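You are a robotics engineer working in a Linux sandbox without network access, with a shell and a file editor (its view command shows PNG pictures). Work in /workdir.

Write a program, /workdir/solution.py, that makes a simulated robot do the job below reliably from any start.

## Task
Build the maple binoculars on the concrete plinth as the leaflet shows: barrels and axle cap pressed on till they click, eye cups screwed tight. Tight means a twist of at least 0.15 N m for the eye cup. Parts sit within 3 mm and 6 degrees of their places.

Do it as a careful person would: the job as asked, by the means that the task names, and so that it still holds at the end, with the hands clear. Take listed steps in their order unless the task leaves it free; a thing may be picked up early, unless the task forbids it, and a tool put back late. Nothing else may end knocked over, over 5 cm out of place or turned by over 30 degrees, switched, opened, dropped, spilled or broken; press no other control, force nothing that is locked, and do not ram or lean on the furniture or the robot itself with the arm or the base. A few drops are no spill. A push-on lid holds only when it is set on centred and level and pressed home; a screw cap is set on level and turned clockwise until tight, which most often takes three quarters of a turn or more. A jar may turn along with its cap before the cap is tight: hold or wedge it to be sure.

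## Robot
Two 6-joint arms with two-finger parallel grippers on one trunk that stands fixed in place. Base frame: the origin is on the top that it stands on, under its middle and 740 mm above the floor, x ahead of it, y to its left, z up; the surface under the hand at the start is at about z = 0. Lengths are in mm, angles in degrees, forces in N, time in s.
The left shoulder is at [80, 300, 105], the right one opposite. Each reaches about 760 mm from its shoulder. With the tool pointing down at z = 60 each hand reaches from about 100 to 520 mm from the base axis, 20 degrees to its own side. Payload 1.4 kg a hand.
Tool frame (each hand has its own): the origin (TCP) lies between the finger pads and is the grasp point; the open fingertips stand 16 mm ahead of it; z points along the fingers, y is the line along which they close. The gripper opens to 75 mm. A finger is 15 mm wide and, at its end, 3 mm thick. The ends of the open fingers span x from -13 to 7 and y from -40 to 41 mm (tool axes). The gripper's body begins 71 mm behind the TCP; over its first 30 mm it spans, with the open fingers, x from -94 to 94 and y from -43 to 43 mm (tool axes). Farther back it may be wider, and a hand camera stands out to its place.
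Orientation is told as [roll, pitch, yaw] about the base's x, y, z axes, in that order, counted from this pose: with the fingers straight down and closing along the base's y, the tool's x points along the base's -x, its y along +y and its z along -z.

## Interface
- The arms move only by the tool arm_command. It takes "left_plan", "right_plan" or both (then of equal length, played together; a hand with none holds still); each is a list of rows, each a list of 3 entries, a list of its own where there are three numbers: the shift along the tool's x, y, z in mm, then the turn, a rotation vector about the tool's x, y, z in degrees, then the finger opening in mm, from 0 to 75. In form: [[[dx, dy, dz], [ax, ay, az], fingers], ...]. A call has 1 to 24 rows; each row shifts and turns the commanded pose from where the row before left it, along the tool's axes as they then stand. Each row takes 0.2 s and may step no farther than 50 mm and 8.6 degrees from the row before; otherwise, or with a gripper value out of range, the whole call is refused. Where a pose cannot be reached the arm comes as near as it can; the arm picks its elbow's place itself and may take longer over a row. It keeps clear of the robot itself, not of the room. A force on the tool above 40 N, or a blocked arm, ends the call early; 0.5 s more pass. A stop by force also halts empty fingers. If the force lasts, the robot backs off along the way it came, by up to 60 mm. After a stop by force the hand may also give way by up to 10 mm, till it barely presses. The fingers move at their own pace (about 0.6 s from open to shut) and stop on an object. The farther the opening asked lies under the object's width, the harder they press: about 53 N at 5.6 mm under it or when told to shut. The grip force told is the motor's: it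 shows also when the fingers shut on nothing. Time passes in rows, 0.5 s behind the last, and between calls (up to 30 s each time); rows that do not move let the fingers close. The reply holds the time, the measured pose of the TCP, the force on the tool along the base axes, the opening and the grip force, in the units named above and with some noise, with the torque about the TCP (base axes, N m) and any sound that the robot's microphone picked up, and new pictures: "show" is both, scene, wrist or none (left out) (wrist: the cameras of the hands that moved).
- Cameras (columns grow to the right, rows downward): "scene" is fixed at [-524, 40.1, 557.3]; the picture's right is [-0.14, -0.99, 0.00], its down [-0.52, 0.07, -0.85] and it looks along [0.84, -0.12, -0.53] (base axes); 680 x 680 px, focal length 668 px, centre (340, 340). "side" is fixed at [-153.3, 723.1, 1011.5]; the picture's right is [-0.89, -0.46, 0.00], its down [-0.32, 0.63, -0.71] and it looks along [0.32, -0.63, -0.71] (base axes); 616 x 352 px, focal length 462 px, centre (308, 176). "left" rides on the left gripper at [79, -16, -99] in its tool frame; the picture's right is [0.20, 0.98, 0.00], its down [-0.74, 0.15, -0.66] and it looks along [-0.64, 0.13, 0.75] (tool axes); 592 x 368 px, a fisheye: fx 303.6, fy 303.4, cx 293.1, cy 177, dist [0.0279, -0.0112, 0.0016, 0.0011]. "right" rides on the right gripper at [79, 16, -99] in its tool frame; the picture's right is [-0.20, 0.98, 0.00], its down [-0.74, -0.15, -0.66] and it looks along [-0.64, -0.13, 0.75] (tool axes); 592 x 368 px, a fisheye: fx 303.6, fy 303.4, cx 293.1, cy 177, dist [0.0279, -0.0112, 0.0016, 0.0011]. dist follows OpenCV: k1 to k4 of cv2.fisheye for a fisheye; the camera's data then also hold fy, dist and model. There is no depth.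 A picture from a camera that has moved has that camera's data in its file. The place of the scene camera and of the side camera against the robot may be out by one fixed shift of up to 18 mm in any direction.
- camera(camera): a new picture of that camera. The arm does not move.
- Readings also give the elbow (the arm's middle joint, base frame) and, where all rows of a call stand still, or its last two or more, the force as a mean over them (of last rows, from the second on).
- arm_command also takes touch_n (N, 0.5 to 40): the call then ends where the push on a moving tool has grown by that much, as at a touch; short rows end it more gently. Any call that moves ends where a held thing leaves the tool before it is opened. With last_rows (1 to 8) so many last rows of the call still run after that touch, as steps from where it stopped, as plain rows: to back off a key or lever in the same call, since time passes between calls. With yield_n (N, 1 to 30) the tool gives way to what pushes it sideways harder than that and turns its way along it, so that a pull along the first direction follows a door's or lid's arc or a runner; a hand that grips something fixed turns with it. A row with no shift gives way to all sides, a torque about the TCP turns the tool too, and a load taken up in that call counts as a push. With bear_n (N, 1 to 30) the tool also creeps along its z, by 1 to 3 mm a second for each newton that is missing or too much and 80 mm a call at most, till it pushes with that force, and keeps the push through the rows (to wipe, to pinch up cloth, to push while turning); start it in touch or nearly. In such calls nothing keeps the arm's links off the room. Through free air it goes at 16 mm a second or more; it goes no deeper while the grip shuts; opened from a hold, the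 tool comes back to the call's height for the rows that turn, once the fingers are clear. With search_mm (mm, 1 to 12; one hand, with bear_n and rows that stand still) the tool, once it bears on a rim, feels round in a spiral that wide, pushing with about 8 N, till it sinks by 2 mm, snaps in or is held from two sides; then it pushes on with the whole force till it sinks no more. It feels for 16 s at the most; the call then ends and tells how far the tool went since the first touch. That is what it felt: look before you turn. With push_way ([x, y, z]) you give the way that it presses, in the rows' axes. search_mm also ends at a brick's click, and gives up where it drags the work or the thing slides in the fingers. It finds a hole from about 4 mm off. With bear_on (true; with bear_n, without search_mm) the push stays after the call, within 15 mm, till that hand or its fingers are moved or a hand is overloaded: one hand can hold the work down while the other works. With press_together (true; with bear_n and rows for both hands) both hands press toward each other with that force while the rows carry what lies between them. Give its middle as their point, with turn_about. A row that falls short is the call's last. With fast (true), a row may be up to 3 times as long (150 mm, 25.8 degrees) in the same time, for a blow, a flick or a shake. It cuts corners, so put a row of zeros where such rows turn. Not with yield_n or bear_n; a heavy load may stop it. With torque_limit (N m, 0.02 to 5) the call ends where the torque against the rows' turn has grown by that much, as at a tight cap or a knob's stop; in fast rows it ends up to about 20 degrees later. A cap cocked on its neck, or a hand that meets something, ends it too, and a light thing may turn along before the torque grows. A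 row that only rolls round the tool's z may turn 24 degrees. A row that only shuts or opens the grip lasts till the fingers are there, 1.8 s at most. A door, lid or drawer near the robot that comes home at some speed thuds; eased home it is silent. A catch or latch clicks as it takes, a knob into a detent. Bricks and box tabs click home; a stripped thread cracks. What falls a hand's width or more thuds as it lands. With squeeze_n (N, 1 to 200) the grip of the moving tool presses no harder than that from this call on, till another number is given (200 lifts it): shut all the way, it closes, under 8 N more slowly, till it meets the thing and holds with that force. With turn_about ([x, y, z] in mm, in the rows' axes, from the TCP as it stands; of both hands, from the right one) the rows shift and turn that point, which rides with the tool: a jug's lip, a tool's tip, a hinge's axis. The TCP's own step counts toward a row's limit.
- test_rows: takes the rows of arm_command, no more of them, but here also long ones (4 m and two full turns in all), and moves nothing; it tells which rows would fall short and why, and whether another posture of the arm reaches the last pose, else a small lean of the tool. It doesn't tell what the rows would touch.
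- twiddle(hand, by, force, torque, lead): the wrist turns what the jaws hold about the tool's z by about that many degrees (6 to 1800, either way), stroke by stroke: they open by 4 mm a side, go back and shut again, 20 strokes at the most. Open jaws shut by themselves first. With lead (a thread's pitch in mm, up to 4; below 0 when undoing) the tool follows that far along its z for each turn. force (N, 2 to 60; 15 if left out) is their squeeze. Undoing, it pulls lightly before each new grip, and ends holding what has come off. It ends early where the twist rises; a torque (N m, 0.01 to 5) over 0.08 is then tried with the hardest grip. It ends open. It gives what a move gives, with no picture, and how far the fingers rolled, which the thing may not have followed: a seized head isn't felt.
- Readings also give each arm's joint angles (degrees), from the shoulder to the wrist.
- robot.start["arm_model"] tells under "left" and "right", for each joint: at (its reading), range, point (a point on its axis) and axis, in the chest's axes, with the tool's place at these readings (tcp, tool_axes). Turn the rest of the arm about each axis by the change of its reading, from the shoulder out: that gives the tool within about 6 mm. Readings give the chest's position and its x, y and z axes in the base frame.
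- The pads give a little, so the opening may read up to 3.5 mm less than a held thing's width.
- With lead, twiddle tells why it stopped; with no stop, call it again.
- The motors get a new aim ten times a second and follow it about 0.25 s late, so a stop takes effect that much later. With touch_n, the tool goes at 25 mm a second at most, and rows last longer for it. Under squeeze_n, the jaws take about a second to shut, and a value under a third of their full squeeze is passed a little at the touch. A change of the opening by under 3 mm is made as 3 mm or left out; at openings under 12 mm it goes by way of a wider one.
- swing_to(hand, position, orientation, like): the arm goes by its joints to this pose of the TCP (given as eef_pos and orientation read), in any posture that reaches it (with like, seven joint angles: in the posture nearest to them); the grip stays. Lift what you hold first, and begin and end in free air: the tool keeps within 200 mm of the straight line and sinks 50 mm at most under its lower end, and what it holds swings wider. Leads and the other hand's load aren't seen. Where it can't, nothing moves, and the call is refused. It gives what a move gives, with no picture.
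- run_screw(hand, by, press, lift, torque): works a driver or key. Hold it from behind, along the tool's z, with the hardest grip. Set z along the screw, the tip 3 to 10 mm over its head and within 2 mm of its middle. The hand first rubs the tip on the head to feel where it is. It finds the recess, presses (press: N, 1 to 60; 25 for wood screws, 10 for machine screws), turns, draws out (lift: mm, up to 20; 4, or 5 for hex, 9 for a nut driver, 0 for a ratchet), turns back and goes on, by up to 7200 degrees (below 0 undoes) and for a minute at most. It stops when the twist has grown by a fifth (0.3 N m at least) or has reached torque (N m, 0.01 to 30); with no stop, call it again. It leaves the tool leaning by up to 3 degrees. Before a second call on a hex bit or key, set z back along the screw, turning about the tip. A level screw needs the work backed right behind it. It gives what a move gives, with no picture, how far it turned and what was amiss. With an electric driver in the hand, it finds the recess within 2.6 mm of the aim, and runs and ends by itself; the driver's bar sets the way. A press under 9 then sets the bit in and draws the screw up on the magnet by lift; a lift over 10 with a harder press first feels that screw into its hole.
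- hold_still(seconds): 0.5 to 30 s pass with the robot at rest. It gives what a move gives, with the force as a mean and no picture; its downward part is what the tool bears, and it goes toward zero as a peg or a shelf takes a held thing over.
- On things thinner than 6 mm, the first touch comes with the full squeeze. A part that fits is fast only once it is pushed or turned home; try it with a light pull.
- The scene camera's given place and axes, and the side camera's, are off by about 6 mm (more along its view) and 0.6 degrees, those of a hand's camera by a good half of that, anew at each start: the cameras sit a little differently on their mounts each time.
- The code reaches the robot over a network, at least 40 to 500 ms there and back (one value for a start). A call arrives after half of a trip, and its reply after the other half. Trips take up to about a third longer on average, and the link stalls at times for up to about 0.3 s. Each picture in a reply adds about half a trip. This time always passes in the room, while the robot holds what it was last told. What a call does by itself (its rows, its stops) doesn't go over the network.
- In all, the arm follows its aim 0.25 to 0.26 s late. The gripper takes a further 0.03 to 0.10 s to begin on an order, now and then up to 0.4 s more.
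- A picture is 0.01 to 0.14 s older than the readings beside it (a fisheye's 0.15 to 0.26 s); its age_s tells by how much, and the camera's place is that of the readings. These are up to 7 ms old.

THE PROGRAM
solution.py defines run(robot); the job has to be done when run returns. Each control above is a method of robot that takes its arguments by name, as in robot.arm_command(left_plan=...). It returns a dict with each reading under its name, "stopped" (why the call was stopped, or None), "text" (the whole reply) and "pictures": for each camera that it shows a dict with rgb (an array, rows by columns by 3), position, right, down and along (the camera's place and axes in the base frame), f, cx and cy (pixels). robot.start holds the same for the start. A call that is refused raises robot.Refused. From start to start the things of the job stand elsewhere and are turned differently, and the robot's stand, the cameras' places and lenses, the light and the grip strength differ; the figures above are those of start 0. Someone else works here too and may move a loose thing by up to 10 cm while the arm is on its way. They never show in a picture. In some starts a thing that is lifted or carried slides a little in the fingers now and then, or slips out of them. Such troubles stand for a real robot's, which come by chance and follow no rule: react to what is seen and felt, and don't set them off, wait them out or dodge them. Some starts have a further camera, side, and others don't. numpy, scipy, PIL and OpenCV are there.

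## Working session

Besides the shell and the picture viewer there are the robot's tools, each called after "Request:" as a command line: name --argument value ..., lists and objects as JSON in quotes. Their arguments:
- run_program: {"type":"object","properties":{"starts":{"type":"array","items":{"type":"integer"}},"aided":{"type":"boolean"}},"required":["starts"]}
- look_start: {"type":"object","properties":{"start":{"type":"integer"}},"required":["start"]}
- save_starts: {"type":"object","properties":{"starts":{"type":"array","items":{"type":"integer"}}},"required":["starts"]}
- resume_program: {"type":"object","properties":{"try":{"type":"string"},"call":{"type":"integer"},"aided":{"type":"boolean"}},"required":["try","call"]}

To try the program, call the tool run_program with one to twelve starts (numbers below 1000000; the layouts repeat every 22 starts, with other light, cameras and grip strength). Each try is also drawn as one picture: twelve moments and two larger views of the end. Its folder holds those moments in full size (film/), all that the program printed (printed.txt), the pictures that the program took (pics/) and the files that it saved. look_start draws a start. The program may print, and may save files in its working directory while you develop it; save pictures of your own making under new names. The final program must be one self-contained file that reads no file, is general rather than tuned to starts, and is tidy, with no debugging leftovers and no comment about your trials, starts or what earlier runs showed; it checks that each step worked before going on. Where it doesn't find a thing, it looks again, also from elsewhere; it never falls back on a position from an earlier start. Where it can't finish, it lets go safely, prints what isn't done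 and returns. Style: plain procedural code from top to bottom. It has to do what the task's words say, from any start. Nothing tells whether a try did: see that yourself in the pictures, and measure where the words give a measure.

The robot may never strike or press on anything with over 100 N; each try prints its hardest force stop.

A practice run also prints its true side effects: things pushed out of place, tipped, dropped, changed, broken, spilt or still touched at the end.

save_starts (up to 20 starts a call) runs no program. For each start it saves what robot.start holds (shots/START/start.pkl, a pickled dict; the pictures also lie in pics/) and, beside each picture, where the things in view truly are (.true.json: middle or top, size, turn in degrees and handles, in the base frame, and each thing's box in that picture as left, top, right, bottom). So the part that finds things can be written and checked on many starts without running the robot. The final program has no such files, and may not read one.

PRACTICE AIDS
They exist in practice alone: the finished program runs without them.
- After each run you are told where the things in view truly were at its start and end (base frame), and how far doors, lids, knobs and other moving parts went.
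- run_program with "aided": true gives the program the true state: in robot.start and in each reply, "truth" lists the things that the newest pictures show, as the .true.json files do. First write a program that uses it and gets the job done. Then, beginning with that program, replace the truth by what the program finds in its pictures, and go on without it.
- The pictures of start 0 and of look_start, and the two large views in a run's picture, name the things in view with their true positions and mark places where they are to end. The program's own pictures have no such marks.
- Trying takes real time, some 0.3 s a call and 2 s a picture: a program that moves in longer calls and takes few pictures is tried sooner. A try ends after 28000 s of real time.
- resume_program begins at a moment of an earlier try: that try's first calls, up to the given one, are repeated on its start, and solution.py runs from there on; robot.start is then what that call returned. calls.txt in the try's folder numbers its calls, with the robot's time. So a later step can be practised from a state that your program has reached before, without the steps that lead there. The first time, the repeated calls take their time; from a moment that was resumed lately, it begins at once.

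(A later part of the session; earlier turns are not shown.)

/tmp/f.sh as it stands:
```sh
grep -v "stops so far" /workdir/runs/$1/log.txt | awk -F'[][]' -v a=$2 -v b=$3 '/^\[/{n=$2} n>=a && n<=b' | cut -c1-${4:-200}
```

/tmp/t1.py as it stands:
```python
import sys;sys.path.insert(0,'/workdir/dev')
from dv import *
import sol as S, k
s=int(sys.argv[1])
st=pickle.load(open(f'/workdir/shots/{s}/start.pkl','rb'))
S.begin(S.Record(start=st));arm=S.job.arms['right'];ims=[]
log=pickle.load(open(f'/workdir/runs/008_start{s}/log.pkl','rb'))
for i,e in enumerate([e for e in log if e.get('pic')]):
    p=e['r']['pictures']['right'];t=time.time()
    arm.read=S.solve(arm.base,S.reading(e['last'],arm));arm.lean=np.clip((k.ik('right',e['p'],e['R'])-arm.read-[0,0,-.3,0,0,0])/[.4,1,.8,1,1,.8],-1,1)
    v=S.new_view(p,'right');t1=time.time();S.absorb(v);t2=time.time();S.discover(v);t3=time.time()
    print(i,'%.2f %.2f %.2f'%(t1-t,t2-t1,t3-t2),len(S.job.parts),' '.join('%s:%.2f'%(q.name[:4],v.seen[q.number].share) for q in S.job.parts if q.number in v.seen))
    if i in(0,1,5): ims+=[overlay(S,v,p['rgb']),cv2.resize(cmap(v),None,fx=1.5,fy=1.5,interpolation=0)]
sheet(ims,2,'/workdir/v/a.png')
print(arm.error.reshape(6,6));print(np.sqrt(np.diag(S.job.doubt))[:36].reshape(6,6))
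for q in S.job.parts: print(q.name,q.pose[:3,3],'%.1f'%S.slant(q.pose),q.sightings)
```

```bash
cd /workdir; head -c 29000 src/8_build.py
```

```text
# ---------------------------------------------------------------- the leaflet

def leaflet_steps(plinth):
    """The steps in their order. Sides count from the plinth's label: -1 is left, 1 is right.

    A part goes over or into its guides (a step, and x and z of the guide's top) till it lies on its bed.
    """
    steps = []

    def step(name, guides, bed, level, side=0):
        steps.append(Record(name=name, guides=guides, bed=bed, level=level, side=side, number=len(steps),
                            meant=None, part=None, done=False))
        return steps[-1]

    base, sides = Record(part=plinth), (-1, 1)
    hoods = {side: step("lens hood", [(base, side * BARREL_X, 32)], base, 22) for side in sides}
    for side in sides:
        step("lens", [(hoods[side], 0, 33)], hoods[side], 25.7)
    pegs = {side: (step("barrel", [(hoods[side], 0, 33)], hoods[side], 25.7), 0, 75) for side in sides}
    bridge = step("bridge", [pegs[-1], pegs[1]], pegs[-1][0], 52)
    pins = {side: (step("prism housing", [pegs[side]], bridge, 10, side), 20, 78) for side in sides}
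    yoke = step("yoke", [pins[-1], pins[1]], pins[-1][0], 32)
    focus = step("focus ring", [(bridge, 0, 74)], yoke, 11)
    dioptre = step("dioptre ring", [pins[1]], yoke, 11)
    step("axle cap", [(bridge, 0, 74)], focus, 13)
    left = step("long eyepiece", [pins[-1]], yoke, 11)
    right = step("short eyepiece", [pins[1]], dioptre, 12)
    step("eye cup", [pins[-1]], left, 26)
    step("eye cup", [pins[1]], right, 14)
    return steps


def standing(step):
    return step.part.pose if step.part else seat(step)[0]


def seat(step):
    """Where a step's part belongs, as the parts under it now stand, and how far above that it meets its guides."""
    tops = np.array([apply(standing(guide), np.array([x, 0, z])) for guide, x, z in step.guides])
    bed = standing(step.bed)
    facing = heading(tops[1] - tops[0]) if len(tops) > 1 else heading(bed[:, 0]) + 180 * (step.side > 0)
    level = (bed @ [*apply(inv(bed), tops.mean(0))[:2], step.level, 1])[2]
    return shift(*tops.mean(0)[:2], level) @ turn(2, facing), tops[:, 2].max() - level


DROP = {"lens": 3}  # let go this far above the seat, as the fingers cannot follow
THREAD = {"eye cup": 3.7}  # rests this far above the seat till it is screwed down
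PRESSED = ("barrel", "axle cap")
HOVER = 4.5
CHAMFERS = 1.2  # how far a part goes down over its guides' top before it has to fit
SWAY = [0.3, 0.3, 0.02, 0.05, 0.05, 0.1]  # how a guide may move from one picture to the next
PLAY = 0.8  # between a part and its guide
ENTERED = 1.8  # a part that has gone this far below the top of its guides is on them


def grip_for(step, part, pose):
    """The best way to take a part from this pose straight to its seat, once the steps before are done; or None."""
    if lies(pose):
        return None
    before = [other for other in job.steps[:step.number] if not other.part]
    gone = [other for other in job.parts if not other.built and other.name in {s.name for s in before} - {step.name}]
    job.planned = [fixture(SHAPES[other.name], seat(other)[0]) for other in before]
    place, depth = seat(step)
    goals = shift(z=DROP.get(part.name, 0)) @ place @ spins(part.form, 20)
    ways = holds(part, pose, gone)
    for way in ways:
        way.cost += np.maximum(way.tilts - 30, 0) / 3  # the flatter the hand, the less its camera tells of rims
    grip = best_grip(part, ways, goals, depth + 3, gone)
    job.planned = []
    return grip


# ---------------------------------------------------------------- moving a part to where it can be taken

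def spots(part, arms):
    """Free places on the table for a part, the handiest for these arms first."""
    room = free_room(part) - part.form.size * 0.75
    radii = [norm(CELLS - arm.base[:3, 3], axis=1) for arm in job.arms.values()]
    mover = np.min([norm(CELLS - arm.base[:3, 3], axis=1) for arm in arms], 0)
    plinth = named("plinth")[0]
    builder = radii[np.argmin([norm(plinth.pose[:3, 3] - arm.base[:3, 3]) for arm in job.arms.values()])]
    cost = 150 / np.clip(room, 1, 60) + ((mover - 340) / 150) ** 2 + ((builder - 320) / 150) ** 2
    cost += 3 * np.exp(-distance_to(plinth.form.layers, apply(inv(plinth.pose), CELLS)) / 60)
    cost[(room < 15) | (CELLS[:, 0] < 20)] = np.inf
    while np.isfinite(cost.min()):
        spot = CELLS[cost.argmin()]
        cost[norm(CELLS - spot, axis=1) < 35] = np.inf
        yield spot


def set_downs(part, spot, pose):
    """The poses in which a part that is taken from a pose may be let go to stand on a spot. From lying, it may lean."""
    if lies(pose):
        return np.vstack([shift(*spot) @ turn(2, ALL_ROUND[::2]) @ tipped(part.form, lean, heading(-pose[2])) for lean in (0, 14, 28)])
    return shift(*spot) @ turn(2, job.random.uniform(0, 360, 1) if part.form.period else ALL_ROUND)


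def best_move(step, part):
    """The grip that moves a part, standing it up if it lies, to where it is easily taken to its seat; or None."""
    def standing_on(spot):
        grip = best_grip(part, ways, set_downs(part, spot, part.pose), 10)
        return grip, grip and grip_for(step, part, at_rest(part.form, grip.goal))

    def lying_on(spot):
        lying = part.form.fallen[0] @ spins(part.form, 15) if on_head(part.pose) else shift(*-part.pose[:2, 3]) @ part.pose
        goals = shift(*spot) @ turn(2, job.random.uniform(0, 360, 1)) @ lying
        grip = best_grip(part, ways, goals, 10)
        return grip, grip and best_grip(part, holds(part, grip.goal), set_downs(part, spot, grip.goal), 10)

    ways, options = holds(part, part.pose), []
    if not ways:
        return None
    for attempt in (standing_on, lying_on) if lies(part.pose) else (standing_on,):
        for spot in itertools.islice(spots(part, [way.arm for way in ways]), 24):
            grip, onward = attempt(spot)
            if onward:
                grip.cost, grip.onward_cost = grip.cost + onward.cost, onward.cost
                options.append(grip)
            if len(options) == 4:
                break
        if options:
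            break
    return cheapest(options)


def tracks(part, middle):
    """Shifts along the table that take a part into easier reach or freer room, each with its gain, the best first."""
    shifts = np.vstack([turn(2, ALL_ROUND)[:, :3, 0] * length for length in (35, 65)])
    places = middle + np.linspace(0, 1, 5)[:, None, None] * shifts
    cells = np.round((places - CELLS[0]) / CELL).astype(int)
    room = free_room(part).reshape(MAP_SHAPE)[cells[..., 0], cells[..., 1]] - 0.75 * part.form.size
    radius = np.min([norm(places - arm.base[:3, 3], axis=-1) for arm in job.arms.values()], 0)
    cost = np.maximum(np.abs(radius - 380) - 120, 0) / 2 - np.minimum(room, 40) / 4
    gains = cost[0] - cost[-1] - np.maximum(np.minimum(room[0], 5) - room.min(0), 0)
    return [(gains[i], shifts[i]) for i in np.argsort(-gains) if gains[i] > 4]


# How far behind a part's edge and how far below its top the fingertips may go to push it, and the cost of that.
HOOKS = np.array([(7, -1, 10), (11, 1, 6), (16, 3, 2), (16, 7, 0)])


def hook_behind(arm, part, edge, track):
    """The easiest pose of the shut fingers behind a point of a part's upper edge, to draw it along a track."""
    hooks, tilts, rolls = grid(range(len(HOOKS)), (0, 20, 35, 48, 54, 58, 61), (-105, -90, 0, 90, 105)).T
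    behind, below, cost = HOOKS[hooks.astype(int)].T
    tools = pointing(heading(edge - arm.base[:3, 3]), tilts) @ turn(2, rolls)
    behind = behind + 6 * np.abs(tools[:, :3, 0] @ unit(track))
    tools[:, :3, 3] = edge - np.outer(behind, unit(track)) - np.outer(below, UP)
    tools = tools @ shift(z=-6) @ inv(PINCH)
    cost = np.where(room_to(arm, part.form, inv(part.pose) @ tools, 0) > 0, cost + 27 + tilts / 15 + wariness(tools), np.inf)
    for share in (0, 0.5, 1):
        fine = np.isfinite(cost)
        cost[fine] += hand_cost(arm, shift(*share * track) @ tools[fine], 0, ignore=[part]) / 2
    return Record(part=part, arm=arm, tool=inv(part.pose) @ tools[cost.argmin()], track=track, cost=cost.min())


def best_push(part):
    """The best way to push a part to where it is easier to grip; or None."""
    body = apply(part.pose, np.vstack(part.form.body))
    middle = np.r_[body[:, :2].mean(0), min(body[:, 2].max(), 50)]
    sides, options = ConvexHull(body[:, :2]).equations, []
    for gain, track in tracks(part, middle):
        if options and cheapest(options).cost < 30 - gain:
            break
        way = unit(track)
        facing = np.maximum(-sides[:, :2] @ way[:2], 0.01)
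        for aside in (0, -0.3, 0.3) if part.form.period else (0,):
            point = middle + aside * part.form.size * np.cross(UP, way)
            depths = -(sides[:, :2] @ point[:2] + sides[:, 2]) / facing
            for arm in job.arms.values() if depths.min() > 0 and facing[depths.argmin()] > 0.75 else []:
                push = hook_behind(arm, part, point - depths.min() * way, track)
                push.cost += 10 * abs(aside) + 20 * (1 - facing[depths.argmin()]) - gain
                options += [push] if np.isfinite(push.cost) else []
    return cheapest(options)


def push_along(push):
    """Hooks the shut fingers behind a part and draws it along the table. It has to be looked for afterwards."""
    arm, part = push.arm, push.part
    job.tried.append(part.pose @ push.tool)

    def over(height):
        return shift(z=height) @ part.pose @ push.tool @ PINCH

    take_over(arm)
    arm.opening = 0.0
    travel(arm, way_to(arm, over(8))[0])
    sight(arm, part)
    free_move(arm, way_to(arm, over(8)))
    sight(arm, part)
    drive(arm, straight(arm, over(8)))
    settle(arm, PINCH, over(8), weighing(np.eye(4), [2, 2, 3, 3, 3, 4]), 3)
    down = straight(arm, over(0), 2)
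    path = np.vstack([down, down[-1:], down[-1:], glide(arm, down[-1], PINCH, shift(*push.track + 12 * unit(push.track)) @ over(0), 4)])
    forces = np.clip(np.arange(len(path)) - len(down) + 1, 0, 2)
    command(arm, [aim + strain_for(arm, joints, force) for aim, joints, force in zip(leading(arm, path)[0], path, forces)])
    lose(part, part.pose[:3, 3] + push.track)
    leave(arm)


CRAMPED = 26  # a way to carry or push a part that costs more than this is likely to fail


def easing(step, part, ignore=None):
    """The best way to carry a part to a better place, else to push it, were a neighbour not there; or None."""
    parts = job.parts
    job.parts = [other for other in parts if other is not ignore]
    try:
        move = best_move(step, part)
        return move if move and move.cost < CRAMPED else cheapest([move, best_push(part)])
    finally:
        job.parts = parts


def move_nearer(step, part):
    """Moves a part that cannot be taken straight to its seat, or first a part that is in its way. Tells whether it could."""
    move = easing(step, part)
    for other in sorted(job.parts, key=lambda other: norm((other.pose - part.pose)[:3, 3]))[1:4]:
        later = [later for later in job.steps if later.name == other.name and not later.part]
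        if later and not other.built and (not move or move.part is part and move.cost > CRAMPED):
            freed = easing(step, part, other)
            if freed and (not move or freed.cost < move.cost - 8):
                move = best_move(later[0], other) or move
    if move and "track" in vars(move):
        push_along(move)
    elif move:
        pick(move)
        put_down(move.arm)
    return bool(move)


def set_aside(arm):
    """Puts the held part back on the table: standing on a handy spot, else where it was taken, else lying."""
    part = held_by(arm)
    way = Record(arm=arm, tools=inv(in_hand(part))[None], cost=np.zeros(1), width=part.width)
    places = list(itertools.islice(spots(part, [arm]), 24))
    choices = [shift(*spot) @ turn(2, ALL_ROUND) for spot in places]
    if norm(touch_down(part.form, part.taken_from) - part.taken_from) < 5:
        choices.append(part.taken_from[None])
    for spot, rest in itertools.product(places, part.form.fallen):
        choices.append(np.vstack([shift(*spot) @ turn(2, yaw) @ rest @ spins(part.form, 30) for yaw in ALL_ROUND[::2]]))
    for poses in choices:
        grip = best_grip(part, [way], poses, 10)
        if grip:
            part.planned = grip.goal @ grip.tool
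            return put_down(arm)
    raise Trouble(f"there is no place to put the {part.name} down")


# ---------------------------------------------------------------- putting a part on

def best_spin(arm, step):
    """How to turn the held part about its axis so that the hand has the most room at the seat."""
    part = held_by(arm)
    (place, depth), options = seat(step), spins(part.form, 10)
    tools = shift(z=DROP.get(part.name, 0)) @ place @ options @ inv(in_hand(part))
    cost = hand_cost(arm, tools, part.width + 10, depth + 3)
    planned = np.array([norm(rotvec(tool @ inv(part.planned))) for tool in tools])
    return options[np.argmin(np.minimum(cost, 50) + planned / 30)]


def off_seat(part, step):
    """How a part stands against its seat: x, y and z in the seat's axes, and its turn about the vertical."""
    pose = inv(seat(step)[0]) @ world_pose(part)
    return np.r_[pose[:3, 3], wrap(heading(pose[:, 0]), part.form.period) if part.form.period else 0]


def by_seat(step, spin, offset):
    """The pose that stands against the seat by such an offset."""
    return seat(step)[0] @ shift(*offset[:3]) @ turn(2, offset[3]) @ spin


def level_out(arm, goal):
    """Takes the held part to a pose, minding its slant more than its place."""
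    part = held_by(arm)
    free_move(arm, straight(arm, goal))
    settle(arm, in_hand(part), goal, weighing(np.eye(4), [1.5, 1.5, 2, 0.7, 0.7, 1 if part.form.period else 6]))


def bring_over(arm, step):
    """Carries the held part to just above its guides. Gives its turn about its axis."""
    part, spin = held_by(arm), best_spin(arm, step)

    def over(height):
        return by_seat(step, spin, [0, 0, seat(step)[1] + height, 0])

    travel(arm, way_to(arm, over(HOVER))[0])
    check_hold(arm)
    free_move(arm, way_to(arm, over(HOVER)))
    check_hold(arm)
    level_out(arm, over(HOVER))
    return spin


def shoulder_sweep(arm, point):
    """How the shoulder shifts and turns the hand at this point for each mm that it raises it."""
    sweep = jacobian(chain(true_base(arm), posture(arm)), point)[:, 1]
    return sweep / sweep[2]


def dip(arm, distance):
    """Lowers the held part by the shoulder alone, which stirs no other joint."""
    start = posture(arm)
    rate = jacobian(chain(true_base(arm), start), world_pose(held_by(arm))[:3, 3])[2, 1]
    drive(arm, np.linspace(start, start - np.eye(6)[1] * distance / rate, 4)[1:])


def line_up(arm, step, spin, offset):
    """Holds the part so that a dip takes it through this offset. Gives the offset that it will truly pass."""
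    part, allowed = held_by(arm), slant(world_pose(held_by(arm))) + 2.5
    tolerances = [0.25, 0.25, 1.5, 3, 3, {0: 8, 180: 0.3, 360: 0.8}[part.form.period]]
    for attempt in range(9):
        for guide, _, _ in step.guides:
            add_doubt(guide.part, SWAY)
        check_hold(arm)
        entry = by_seat(step, spin, offset)
        sweep = shoulder_sweep(arm, entry[:3, 3])
        weights = weighing(np.eye(4), tolerances) @ (np.eye(6) - np.outer(sweep * [1, 1, 0, 1, 1, 1], np.eye(6)[2]))
        goal = nudge(entry, sweep * (HOVER + CHAMFERS))
        miss = gap(world_pose(part), goal)
        if norm(weights @ miss) < 1.2 + 0.1 * attempt or attempt > 1 and norm(miss[:2]) > 5:
            break
        if slant(world_pose(part)) > allowed:
            level_out(arm, shift(z=3) @ goal)
            allowed = slant(world_pose(part)) + 2.5
        else:
            settle(arm, in_hand(part), goal, weights * 0.8, 2)
    now = off_seat(part, step)
    return now - (now[2] - offset[2]) * np.r_[sweep[:3] @ seat(step)[0][:3, :3], 0]


def strain_for(arm, joints, force):
    """How far the commands have to lead the joints for the hand to bear down with this force."""
    poses = chain(true_base(arm), joints)
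    return -force * jacobian(poses, (poses[6] @ lead_point(arm))[:3, 3])[2] / DEG / 1000 / STIFFNESS


def press(arm, forces):
    """Presses the held part straight down with each force in turn, unless it slides off. Tells whether it has clicked."""
    joints, start, job.heard = posture(arm), world_pose(held_by(arm)), ""
    rest = rest_aim(arm, joints) + friction(arm, joints) * (JOINTS == 1)
    for low, high in zip((0,) + forces, forces):
        command(arm, [rest + strain_for(arm, joints, force) for force in np.linspace(low, high, 5)[1:]])
        if job.heard or arm.aim is None or norm(gap(start, world_pose(held_by(arm)))[:2]) > 4:
            break
    relax(arm)
    return "snap" in job.heard or "click" in job.heard


def slide_home(arm, step, spin, offset):
    """Lowers the part down its guides, and jiggles it where it stops short. Tells whether it is on them at all."""
    part, goal = held_by(arm), DROP.get(step.name, 0) + THREAD.get(step.name, 0)
    mouth = seat(step)[1] - ENTERED
    for attempt in range(8):
        jiggle = job.random.normal(size=4) * [1, 1, 0, 2] * (attempt > 1)
        depth = max(goal - 2, off_seat(part, step)[2] - (40 if attempt == 0 else 8))
        drive(arm, straight(arm, by_seat(step, spin, np.r_[offset[:2], depth, offset[3]] + jiggle), 3))
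        if off_seat(part, step)[2] < min(goal + 1.3 + 0.4 * attempt, mouth):
            return True
    if off_seat(part, step)[2] < mouth - 2:
        raise Trouble(f"the {part.name} sticks on its way down")
    return False


def engage(arm, step, spin):
    """Tries the held part on its guides till it slides down them, or clicks home.

    A picture leaves the part's place in doubt, most of all along the line of sight. That doubt is kept as a cloud
    of possible errors, which each blocked try thins out by where and how high it was blocked.
    """
    part = held_by(arm)
    (place, depth), gripped = seat(step), part.pose
    sight_line = unit(place[:3, 3] + depth * UP - (tool_pose(arm) @ mount(arm))[:3, 3]) @ place[:3, :3]
    errors = job.random.normal(size=(2000, 4)) * [0.35, 0.35, 0.7, 0.3]
    errors[::3] *= [3.5, 3.5, 1.5, 2.5]
    errors += np.outer(job.random.standard_t(4, 2000), np.r_[sight_line, 0])
    belief = np.ones(len(errors))
    span = part.form.layers[0].x1 * (len(step.guides) > 1)

    def fits(offsets):
        miss = offsets[..., None, :] + errors
        return 1 / (1 + (np.hypot(miss[..., 0], np.abs(miss[..., 1]) + span * DEG * np.abs(miss[..., 3])) / PLAY) ** 6)

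    def height():
        return off_seat(part, step)[2] - depth

    for _ in range(12):
        options = -errors[job.random.choice(len(errors), 150, p=belief / belief.sum())] * [1, 1, 0, span > 0]
        wanted = options[np.argmax(fits(options) @ belief)] + [0, 0, depth - CHAMFERS, 0]
        offset = line_up(arm, step, spin, wanted)
        if step.name in PRESSED and norm(gap(gripped, part.pose)[:3]) > 2:
            raise Trouble(f"the {part.name} has slid in the fingers")
        if step.name in PRESSED and norm((offset - wanted)[:2]) > 1:
            continue
        dip(arm, max(height(), 0) + 5)
        blocked_at = height()
        if step.name in PRESSED:
            if press(arm, (10, 17, 23, 29, 35)):
                return
        else:
            if height() > -3:
                press(arm, (4,))
            if min(blocked_at, height()) < -ENTERED and slide_home(arm, step, spin, wanted):
                return
        belief *= (1.04 - fits(offset)) * (0.1 + np.exp(-0.5 * (blocked_at + errors[:, 2]) ** 2))
        dip(arm, min(height(), 0) - HOVER - 1.5)
    raise Trouble(f"the {part.name} does not go on")


SETTLING = [0.7, 0.7, 1, 0.7, 0.7, 1.5]  # how a part may come to rest on its guides


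def resting(step):
    return shift(z=THREAD.get(step.name, 0)) @ seat(step)[0]


def find_on_guides(arm, step, part):
    """Looks at what height a part has come to rest on its guides. Tells how plainly its edges and colour show there."""
    def fit_at(height):
        part.pose = shift(z=height) @ resting(step)
        reset_doubt(part, np.multiply(SETTLING, 1.5))
        return try_part(view, part) or Record(share=0)

    part.built = True
    view = look(arm)
    part.built = False
    fit = view.seen.get(part.number)
    if not fit or fit.share < 0.7:
        fit = fit_at(max(np.arange(0, seat(step)[1] + 3, 3), key=lambda height: fit_at(height).share - 0.2 * (height > 0)))
        if fit.share > 0.5:
            use_fit(view, part, fit)
    return min(fit.share, 4 * colour_share(view, part, seen_pose(view, part), part.form.colour))


def count_as_built(step, part):
    if off_seat(part, step)[2] > THREAD.get(step.name, 0) + 3 or slant(part.pose) > 5:
        raise Trouble(f"the {part.name} has stuck above its seat")
    part.built, step.part = True, part


def put_on(arm, step):
    part = held_by(arm)
    engage(arm, step, bring_over(arm, step))
    let_go(arm, resting(step), SETTLING)
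    leave(arm)
    if find_on_guides(arm, step, part) < 0.2:
        lose(part, part.pose[:3, 3])
        raise Trouble(f"the {part.name} has not stayed on")
    count_as_built(step, part)


# ---------------------------------------------------------------- screwing

STROKE_STEP = 5  # degrees for a row
TIGHT = 0.5  # N m as read, of which up to 0.2 is the joints' friction


def turning_poses(part, yaws, tilt):
    """Tool poses round an upright part's axis."""
    return shift(*part.pose[:3, 3]) @ site_tools(SITES[part.name][0], np.asarray(yaws), tilt)


def best_stroke(part):
    """The arm, tilt and yaws, in clockwise order, of the longest easy turn about a part's axis."""
    yaws, options = np.arange(540, -180, -STROKE_STEP), []
    for arm, tilt in itertools.product(job.arms.values(), range(10, 40, 5)):
        cost = hand_cost(arm, turning_poses(part, yaws[:len(yaws) // 2], tilt), SITES[part.name][0].width + 12, ignore=[part])
        for count in (7, 11, 15, 19):
            worst = np.lib.stride_tricks.sliding_window_view(np.tile(cost, 2), count).max(1)
            first = worst.argmin()
            options.append(Record(arm=arm, tilt=tilt, yaws=yaws[first:first + count],
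                                  cost=worst[first] + 100 / count + tilt / 5 + (arm is not job.working)))
    if not np.isfinite(cheapest(options).cost):
        raise Trouble(f"there is no room to turn the {part.name}")
    return cheapest(options)


def turn_through(arm, path):
    """Turns the gripped part, bearing down lightly, and row by row once it resists. Tells whether it is tight."""
    aims = [aim + strain_for(arm, joints, 4) for aim, joints in zip(leading(arm, path)[0], path)]
    command(arm, aims, torque_limit=0.15)
    twists = [0, 0]
    for aim in aims[norm(path - posture(arm), axis=1).argmin() + 1:] if arm.aim is None else []:
        twists.append(command(arm, [aim, aim])[arm.name + "_wrist_torque"][2])
        if arm.aim is None:
            set_fingers(arm, 45)
            raise Trouble(f"the {arm.name} arm was stopped as it turned")
        if twists[-1] > TIGHT or min(twists[-3:]) > 0.7 * TIGHT:
            return True
    return False


def untwist(arm, part):
    """Turns a tight part back a little. That takes no torque: what it sits on returns to the middle of its play."""
    axis = shift(*part.pose[:3, 3])
    drive(arm, straight(arm, axis @ turn(2, 5) @ inv(axis) @ tool_pose(arm) @ PINCH))


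def screw_tight(step):
    """Turns a step's part clockwise, stroke by stroke, till it is tight on its seat."""
    part = step.part
    stroke = best_stroke(part)
    arm, width = stroke.arm, SITES[part.name][0].width

    def postures():
        return solve(true_base(arm), turning_poses(part, stroke.yaws, stroke.tilt))

    def start():
        return turning_poses(part, stroke.yaws[0], stroke.tilt) @ PINCH

    take_over(arm)
    arm.opening = width + 12
    travel(arm, way_to(arm, start(), [part])[0])
    look(arm)
    free_move(arm, way_to(arm, start(), [part]))
    view = look(arm)
    if part.number not in view.seen and colour_share(view, part, seen_pose(view, part), part.form.colour) < 0.3:
        step.part = None
        lose(part, part.pose[:3, 3])
        raise Trouble(f"the {part.name} has fallen off")
    free_move(arm, straight(arm, start()))
    for _ in range(60):
        add_doubt(part, [0.3, 0.3, 0.4, 0.1, 0.1, 0])
        look(arm)
        settle(arm, PINCH, start(), weighing(turn(2, stroke.yaws[0]), [1, 0.7, 1.2, 1.5, 1.5, 4]))
        set_fingers(arm, 0)
        gripped = width - 6 < arm.width < width + 2
        tight = gripped and turn_through(arm, postures()[1:])
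        if tight:
            untwist(arm, part)
        set_fingers(arm, width + 12)
        if not gripped:
            raise Trouble(f"the grip on the {part.name} has failed")
        if tight:
            break
        free_move(arm, postures()[norm(postures() - posture(arm), axis=1).argmin()::-1])
    leave(arm)
    look(arm)
    if not tight or off_seat(part, step)[2] > 2:
        raise Trouble(f"the {part.name} is not tight on its seat")
```

```bash
cd /workdir; tail -c +29001 src/8_build.py; cat dev/hooks.py; cat dev/t1.py
```

```text
"""Development hooks: wraps functions of the solution's namespace for logging. Not part of the final program."""
import sys,pickle,time,json,os,traceback;sys.path.insert(0,'/workdir/dev')
from dv import *
import types,builtins
class Budget(Exception): pass
class NS:
    def __init__(s,g): s.__dict__=g
def out(*a): print(*a,file=open('log.txt','a'))
class Proxy:
    def __init__(s,robot): s._r=robot;s.start=robot.start;s.n=0;s.pics=0;s.clock=robot.start.get('clock',0);s.last=robot.start;s.rgb=None;s.notes=[];s.truth=None
    def __getattr__(s,name):
        f=getattr(s._r,name)
        if name=='Refused': return f
        def call(**kw):
            s.n+=1
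            try: r=f(**kw)
            except Exception as e: out('   #%d %s REFUSED %s'%(s.n,name,e));s.notes.append('#%d refused %s'%(s.n,str(e)[:80]));raise
            pickle.dump((s.n,name,kw,{k:v for k,v in r.items() if k!='pictures'}),open('log.pkl','ab'))
            if 'clock' in r: s.clock=r['clock'];s.last=r
            if name=='camera': s.pics+=1;s.pic=list(r['pictures'].values())[0];s.rgb=s.pic['rgb'];s.truth=r.get('truth')
            ex=[l for l in r['text'].split('\n') if l and not l.startswith(('left_','right_','clock','chest','right joints','left joints','picture','Picture','truth','stops so far'))]
            if name not in('camera',) and (ex or r['stopped']):
                t='#%d %s %s'%(s.n,r['stopped'] or '',' | '.join(ex)[:300]);out('   !!',t)
                if ('leant' in t or r['stopped']) and 'torque grew' not in t: s.notes.append(t[:70])
            return r
        return call
SKIP=('robot','mishaps')
def install(g,robot,save=True,trace=()):
    S=NS(g);P=Proxy(robot);t0=time.time();H=types.SimpleNamespace(S=S,P=P,tag='',looks=0,verbose=True,out=out,depth=0)
    def say(*a): out('[%d]'%P.n+' '*H.depth,*a)
    H.say=say
    def snap(name):
        d={k:v for k,v in vars(S.job).items() if k not in SKIP}
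        forms={id(v):k for k,v in list(S.SHAPES.items())+[(k,v) for k,v in g.items() if isinstance(v,types.SimpleNamespace) and hasattr(v,'layers')]}
        class Pk(pickle.Pickler):
            def persistent_id(s,o): return forms.get(id(o))
        os.makedirs('st',exist_ok=True);Pk(open(f'st/{P.n:04d}_{name}.pkl','wb')).dump((P.n,d))
    H.snap=snap
    def load(path):
        class Un(pickle.Unpickler):
            def persistent_load(s,k): return S.SHAPES.get(k) or g[k]
        n,d=Un(open(glob.glob('/workdir/runs/'+path+'*')[0],'rb')).load();vars(S.job).clear();vars(S.job).update(d);S.job.robot=P;P.n=n;S.job.mishaps=(S.Trouble,P.Refused,ValueError,IndexError,TypeError)
        for t in S.job.fixtures+S.job.leaflet: t.built=True
        for t in S.job.steps: vars(t).setdefault('meant',None)
        for k,v in dict(tried=[],last_grip=np.eye(4),last_place=None,planned=[],heard='',missed=[]).items(): vars(S.job).setdefault(k,v)
        for a in S.job.arms.values():
            a.balls=S.hand_balls(a.mount[:3,3]);vars(a).setdefault('rows',99);vars(a.view).setdefault('doubted',{})
            if hasattr(a,'lead') and len(a.lead)==4: a.aim=None;del a.lead
            if not hasattr(a,'lead'): a.lead=S.LEAD_MEAN.copy();a.lead_doubt=np.diag(S.LEAD_SPREAD.ravel()**2);a.sent=None if a.aim is None else S.chain(a.base,a.aim)[6];a.kick=np.array([S.KICK,S.KICK])
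    H.load=load
    def resume():
        def miss(p):
            run,name=p.split('/st/');r=[x[3] for x in log(run) if x[0]<=int(name[:4]) and 'right_joint angles' in x[3]][-1]
            return sum(np.abs(np.subtract(r[k],robot.start[k])).sum() for k in('right_joint angles','left_joint angles'))
        p=min(open('/workdir/dev/resume.txt').read().split(),key=miss);out('resumed',p,miss(p));load(p);S.take_readings(robot.start)
    H.resume=resume
    look=g['look']
    def look2(arm,*a,**k):
        H.looks+=1
        if P.n>H.max_calls: raise Budget('dev calls')
        if save:
            pre=dict(arm=arm.name,strain=arm.strain,width=arm.width,errors={n:a_.error.copy() for n,a_ in S.job.arms.items()},doubt=S.job.doubt.astype(np.float32),call=P.n+1,
                     parts=[{**vars(p),'form':None,'holder':p.holder and p.holder.name} for p in S.job.parts],mounts={n:a_.mount for n,a_ in S.job.arms.items()})
        h=S.held_by(arm);hp=h and h.pose
        v=look(arm,*a,**k)
        if save:
            os.makedirs('ov',exist_ok=True);pre['pic']={k:x for k,x in P.pic.items() if k!='rgb'};pre['png']=cv2.imencode('.png',P.rgb)[1];pre['truth']=P.truth
            pickle.dump(pre,open('ov/%04d.pkl'%P.n,'wb'))
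            im=overlay(S,v,P.rgb,1.5);cv2.putText(im,'%d %s %s'%(P.n,arm.name,H.tag),(3,14),0,.5,(0,255,255));cv2.imwrite('ov/%04d.jpg'%P.n,im,[1,90])
        t=''
        if h:
            M=np.kron(np.eye(2),S.mount(arm)[:3,:3]);t='HELD lost'
            if h.number in v.seen: t='HELD %d%% step %s'%(100*v.seen[h.number].share,M@v.seen[h.number].step)+(' SLID' if S.norm(S.gap(hp,h.pose))>1e-9 else '')
        if H.verbose: say('look',arm.name[0],len(S.job.parts),t,' '.join('%s%d:%.0f'%(q.name.split()[-1][:3],q.number,100*v.seen[q.number].share) for q in S.job.parts if q.number in v.seen and (q.built or q.number==0 or S.norm(v.seen[q.number].pose[:3,3])<200)))
        return v
    g['look']=look2
    def parts():
        for q in sorted(S.job.parts,key=lambda q:q.name): w=S.world_pose(q);out('   ',q.number,q.name,w[:3,3],'slant %.1f'%S.slant(w),'yaw %.0f'%S.heading(w[:,2 if S.slant(w)>45 else 0]),'built'*q.built)
    H.parts=parts
    def wrap(name,before=None,after=None,snapshot=False):
        if name not in g: return
        f=g[name]
        def w(*a,**k):
            if snapshot: snap(name)
            if before: say(name,before(*a,**k))
            H.depth+=1
            try: r=f(*a,**k)
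            finally: H.depth-=1
            if after: say(name,'->',after(r,*a,**k))
            return r
        g[name]=w
    H.wrap=wrap
    def rel(arm):
        p=S.held_by(arm);st=getattr(H,'step',None)
        if not p or not st: return ''
        pl,d=S.seat(st);e=S.gap(pl,S.world_pose(p));w=S.world_pose(p);A=cam_axes(arm,pl)
        return 'al/ac %s over-top %.1f over-seat %.1f tilt %s yaw %.1f F %s w %.1f'%(A@e[:2],e[2]-d,e[2],A@w[:2,2]/S.DEG,S.off_seat(p,st)[3],P.last[arm.name+'_force'],arm.width)
    def cam_axes(arm,pl):
        u=S.unit((pl-S.tool_pose(arm)@S.mount(arm))[:2,3]);return np.array([u,[-u[1],u[0]]])
    H.rel=rel
    def st(arm,step,*a,**k): H.step=step;H.tag=step.name;return step.name
    def pk(grip):
        arm,part=grip.arm,grip.part;H.tag='pick '+part.name;H.step=None;T=part.pose@grip.tool
        return '%s %s%d at %s slant %.0f w %.0f cost %.1f tilt %.0f q %s -> %s slant %.0f q %s'%(arm.name,part.name,part.number,part.pose[:2,3].round(),S.slant(part.pose),grip.width,grip.cost,-np.arcsin(T[2,0])/S.DEG,S.solve(S.true_base(arm),T).round(),grip.goal[:3,3].round(),S.slant(grip.goal),S.solve(S.true_base(arm),grip.goal@grip.tool).round())
    wrap('pick',pk,lambda r,grip:'width %.1f in hand off plan %s'%(grip.arm.width,S.gap(S.inv(grip.tool),S.in_hand(grip.part))),True)
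    wrap('move_nearer',lambda step,part:part.name,lambda r,step,part:'%s %s slant %.1f'%(r,part.pose[:3,3],S.slant(part.pose)),True)
    wrap('carry_out',lambda step:'=== %d %s cpu %.0f real %.0f'%(step.number,step.name,time.process_time(),time.time()-t0),lambda r,step:'PLACED %s %s slant %.1f'%(step.name,S.off_seat(step.part,step),S.slant(step.part.pose)) if r else '',True)
    wrap('push_along',lambda p:'%s %s'%(p.part.name,p.part.pose[:2,3]),lambda r,p:'F %s'%P.last[S.job.working.name+'_force'],True)
    H.push=lambda r:r and '%s cost %.0f tip %s track %s q %s tilt %.0f'%(r.arm.name,r.cost,((r.part.pose@r.tool@[.7,0,16,1])[:3]-r.part.pose[:3,3]).round(),r.track[:2].round(),S.solve(S.true_base(r.arm),r.part.pose@r.tool).round(),180-S.slant(r.part.pose@r.tool));wrap('best_push',None,lambda r,part:H.push(r));wrap('level_out',None,lambda r,arm,goal:rel(arm))
    wrap('best_move',None,lambda r,step,part:r and 'cost %.1f onward %.1f'%(r.cost,r.onward_cost))
    f_anchor=g['anchor']
    def anchor(arm):
        q=arm.told.copy();st=arm.strain.copy();f_anchor(arm)
        if S.norm(arm.told-q)>.35: say('anchor moved',arm.told-q,'strain',st,'->',arm.strain)
    g['anchor']=anchor
    wrap('label_sign',None,lambda r,v:'%.1f'%r)
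    wrap('screw_tight',lambda p:'',None,True);wrap('best_stroke',None,lambda r,p:'%s tilt %d yaws %s cost %.1f'%(r.arm.name,r.tilt,r.yaws[[0,-1]],r.cost))
    wrap('turn_through',None,lambda r,arm,p:'%s Tz %s w %.1f grip %s z %.2f'%(r,[x for n,x in H.tz if n>=P.n-H.since(arm)],arm.width,P.last[arm.name+'_grip_force'],[S.off_seat(s.part,s)[2] for s in S.job.steps if s.part][-1]))
    H.tz=[];f_cmd=g['command'];H.t0=0
    def command(arm,aims,*a,**k):
        if 'torque_limit' in k: H.tz=[]
        r=f_cmd(arm,aims,*a,**k);H.tz.append((P.n,r[arm.name+'_wrist_torque'][2]));return r
    g['command']=command;H.since=lambda arm:999
    wrap('find_on_guides',None,lambda r,arm,step,part:'%.2f %s'%(r,S.off_seat(part,step)));wrap('finish',lambda:'')
    wrap('search',lambda *a,**k:str(S.lacking()));wrap('set_aside',lambda a:'',None,True);wrap('survey',None,lambda r:(H.parts(),'')[1])
    H.budget=10;H.max_calls=2000
    def print2(*a):
        say('PRINT',*a);builtins.print(P.n,*a)
        if isinstance(sys.exc_info()[1],(ValueError,IndexError,TypeError)): out(traceback.format_exc())
        if 'Trying again' in str(a[0]):
            H.budget-=1
            if H.budget==0: raise Budget('dev budget')
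    g['print']=print2
    wrap('put_on',st,None,True)
    wrap('engage',st,lambda r,arm,*a,**k:rel(arm),True)
    wrap('line_up',None,lambda r,arm,step,spin,o:'PECK want %s got %s yaw %.2f %.2f'%(*[cam_axes(arm,S.seat(step)[0])@S.seat(step)[0][:2,:2]@x[:2] for x in(o,r)],o[3],r[3]))
    for n in('dip','slide_home','press'): wrap(n,None,lambda r,arm,*a,**k:rel(arm)+' %s'%(r or ''))
    f_settle=g['settle']
    def settle(arm,point,goal,weights,*a,**k):
        n=P.n;m0=S.gap(S.tool_pose(arm)@point,goal);r=f_settle(arm,point,goal,weights,*a,**k)
        say('settle %d steps'%(P.n-n),m0,'->',S.gap(S.tool_pose(arm)@point,goal),'%.1f'%r);return r
    g['settle']=settle
    f_inch=g['inch']
    def inch(arm,change,*a,**k):
        q=arm.read.copy();kk=arm.kick.copy();r=f_inch(arm,change,*a,**k)
        pickle.dump((P.n,H.tag,q,kk,change,arm.read-q,arm.lead.copy()),open('inch.pkl','ab'));return r
    g['inch']=inch
    f_amend=g['amend']
    def amend(arm,now,goal,weights):
        q=arm.read.copy();f_amend(arm,now,goal,weights)
        if H.verbose>1: say('  amend',S.gap(now,goal),'%.1f'%S.norm(weights@S.gap(now,goal)),'dq',arm.read-q)
    g['amend']=amend;H.step=None
    def finish():
        builtins.print('calls',P.n,'looks',H.looks,'real %.0f cpu %.0f'%(time.time()-t0,time.process_time()),P.notes[:4])
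    H.finish=finish
    return H
_run=run
def run(robot):
    import sys,time;sys.path.insert(0,'/workdir/dev');import hooks
    H=hooks.install(globals(),robot)
    try: _run(H.P)
    except hooks.Budget as e: print(e)
    except Exception: hooks.out(hooks.traceback.format_exc());print(hooks.traceback.format_exc()[-160:])
    H.snap('end');H.finish()
```

```bash
cd /workdir; ls runs | awk -F_ '{print $1}' | sort | uniq -c | tail -12 | tr '\n' ' '; echo; for r in runs/03[6-9]_* runs/040_*; do grep -A4 "put_on lens hood" $r/log.txt | grep "look" | head -4 | grep -o "pli[0-9]*:[0-9]*" | cut -d: -f2 | tr '\n' ' '; echo -n "| "; done; echo; bash /tmp/f.sh 042_start55 84 96 220; cat /tmp/off.py /tmp/lost.py
```

```text
      1 030       1 031       1 032      12 033       8 035       1 036       5 037      12 038      12 039      12 040      10 041       8 042 
| | | | | | 97 96 99 94 | 97 98 99 88 | 84 84 97 92 | 98 89 97 96 | 98 | 92 88 92 94 | 91 89 99 98 | 91 89 98 91 | 99 96 97 95 | 94 84 96 96 | 97 | 92 81 91 94 | 92 95 99 92 | 91 92 89 89 | 99 97 99 99 | 88 87 79 94 | 96 | 99 97 97 99 | 98 97 99 96 | 90 88 98 97 | 97 96 98 99 | 97 91 99 97 | 89 93 98 91 | 97 96 99 97 | 98 97 98 97 | 96 98 78 89 | 86 86 94 90 | 90 82 95 97 | 99 | 99 88 92 92 | 95 90 93 84 | 89 84 97 91 | 98 96 98 97 | 92 86 75 82 | 91 86 79 92 | 94 89 90 90 | 
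[84] move_nearer eye cup
[84]  best_move -> cost 19.0 onward 5.3
[84]  pick right eye cup6 at [ 322. -298.] slant 84 w 26 cost 19.0 tilt -3 q [-22.  -8. 144.  25. -22.  49.] -> [ 308. -528.   12.] slant 84 q [-50.  -6. 143.  13.   2.  97.]
[88]   look r 18  pli0:90
[91]   look r 18  eye13:93 cup6:90
import numpy as np,cv2;import sys,os,time;sys.path.insert(0,'/workdir/dev');os.makedirs('/tmp/w',exist_ok=True);os.chdir('/tmp/w')
import sol as S,hooks,types
H=hooks.install(vars(S),types.SimpleNamespace(start={},Refused=KeyError));hooks.out=print;H.out=print
exec(open('/tmp/off.py').read())
from dv import *
import glob,pickle
def views(run,a,b):
    for f in sorted(glob.glob(f'/workdir/runs/{run}/ov/*.pkl')):
        n=int(f[-8:-4])
        if a<=n<=b: yield n,pickle.load(open(f,'rb'))
def restore(d):
    arm=S.job.arms[d['arm']]
    for k,a in S.job.arms.items(): a.error=d['errors'][k].copy()
    arm.strain=d['strain'];arm.width=d['width']
    S.job.parts[:]=[S.Record(**{**p,'form':S.SHAPES[p['name']],'holder':p['holder'] and S.job.arms[p['holder']]}) for p in d['parts']]
    S.job.doubt=d['doubt'].astype(float)
    rgb=cv2.imdecode(d['png'],1);return S.new_view({**d['pic'],'rgb':rgb},arm.name),rgb
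if __name__=='__main__':
    for run,a,b,name in (('039_start37',705,840,'short eyepiece'),('039_start21',1048,1490,'short eyepiece'),('039_start31',1419,1900,'eye cup'),('039_start24',20,860,'short eyepiece')):
        pos={}
        for n,d in views(run,a,b):
            for t in d['truth'] or []:
                if t['name']==name and t['centre'][2]<30: pos.setdefault(tuple(t['centre']),[]).append(n)
        print(run,{k:(len(v),v[:6]) for k,v in pos.items()})
    print(d['truth'][0])grep: runs/036_start27/log.txt: No such file or directory
```

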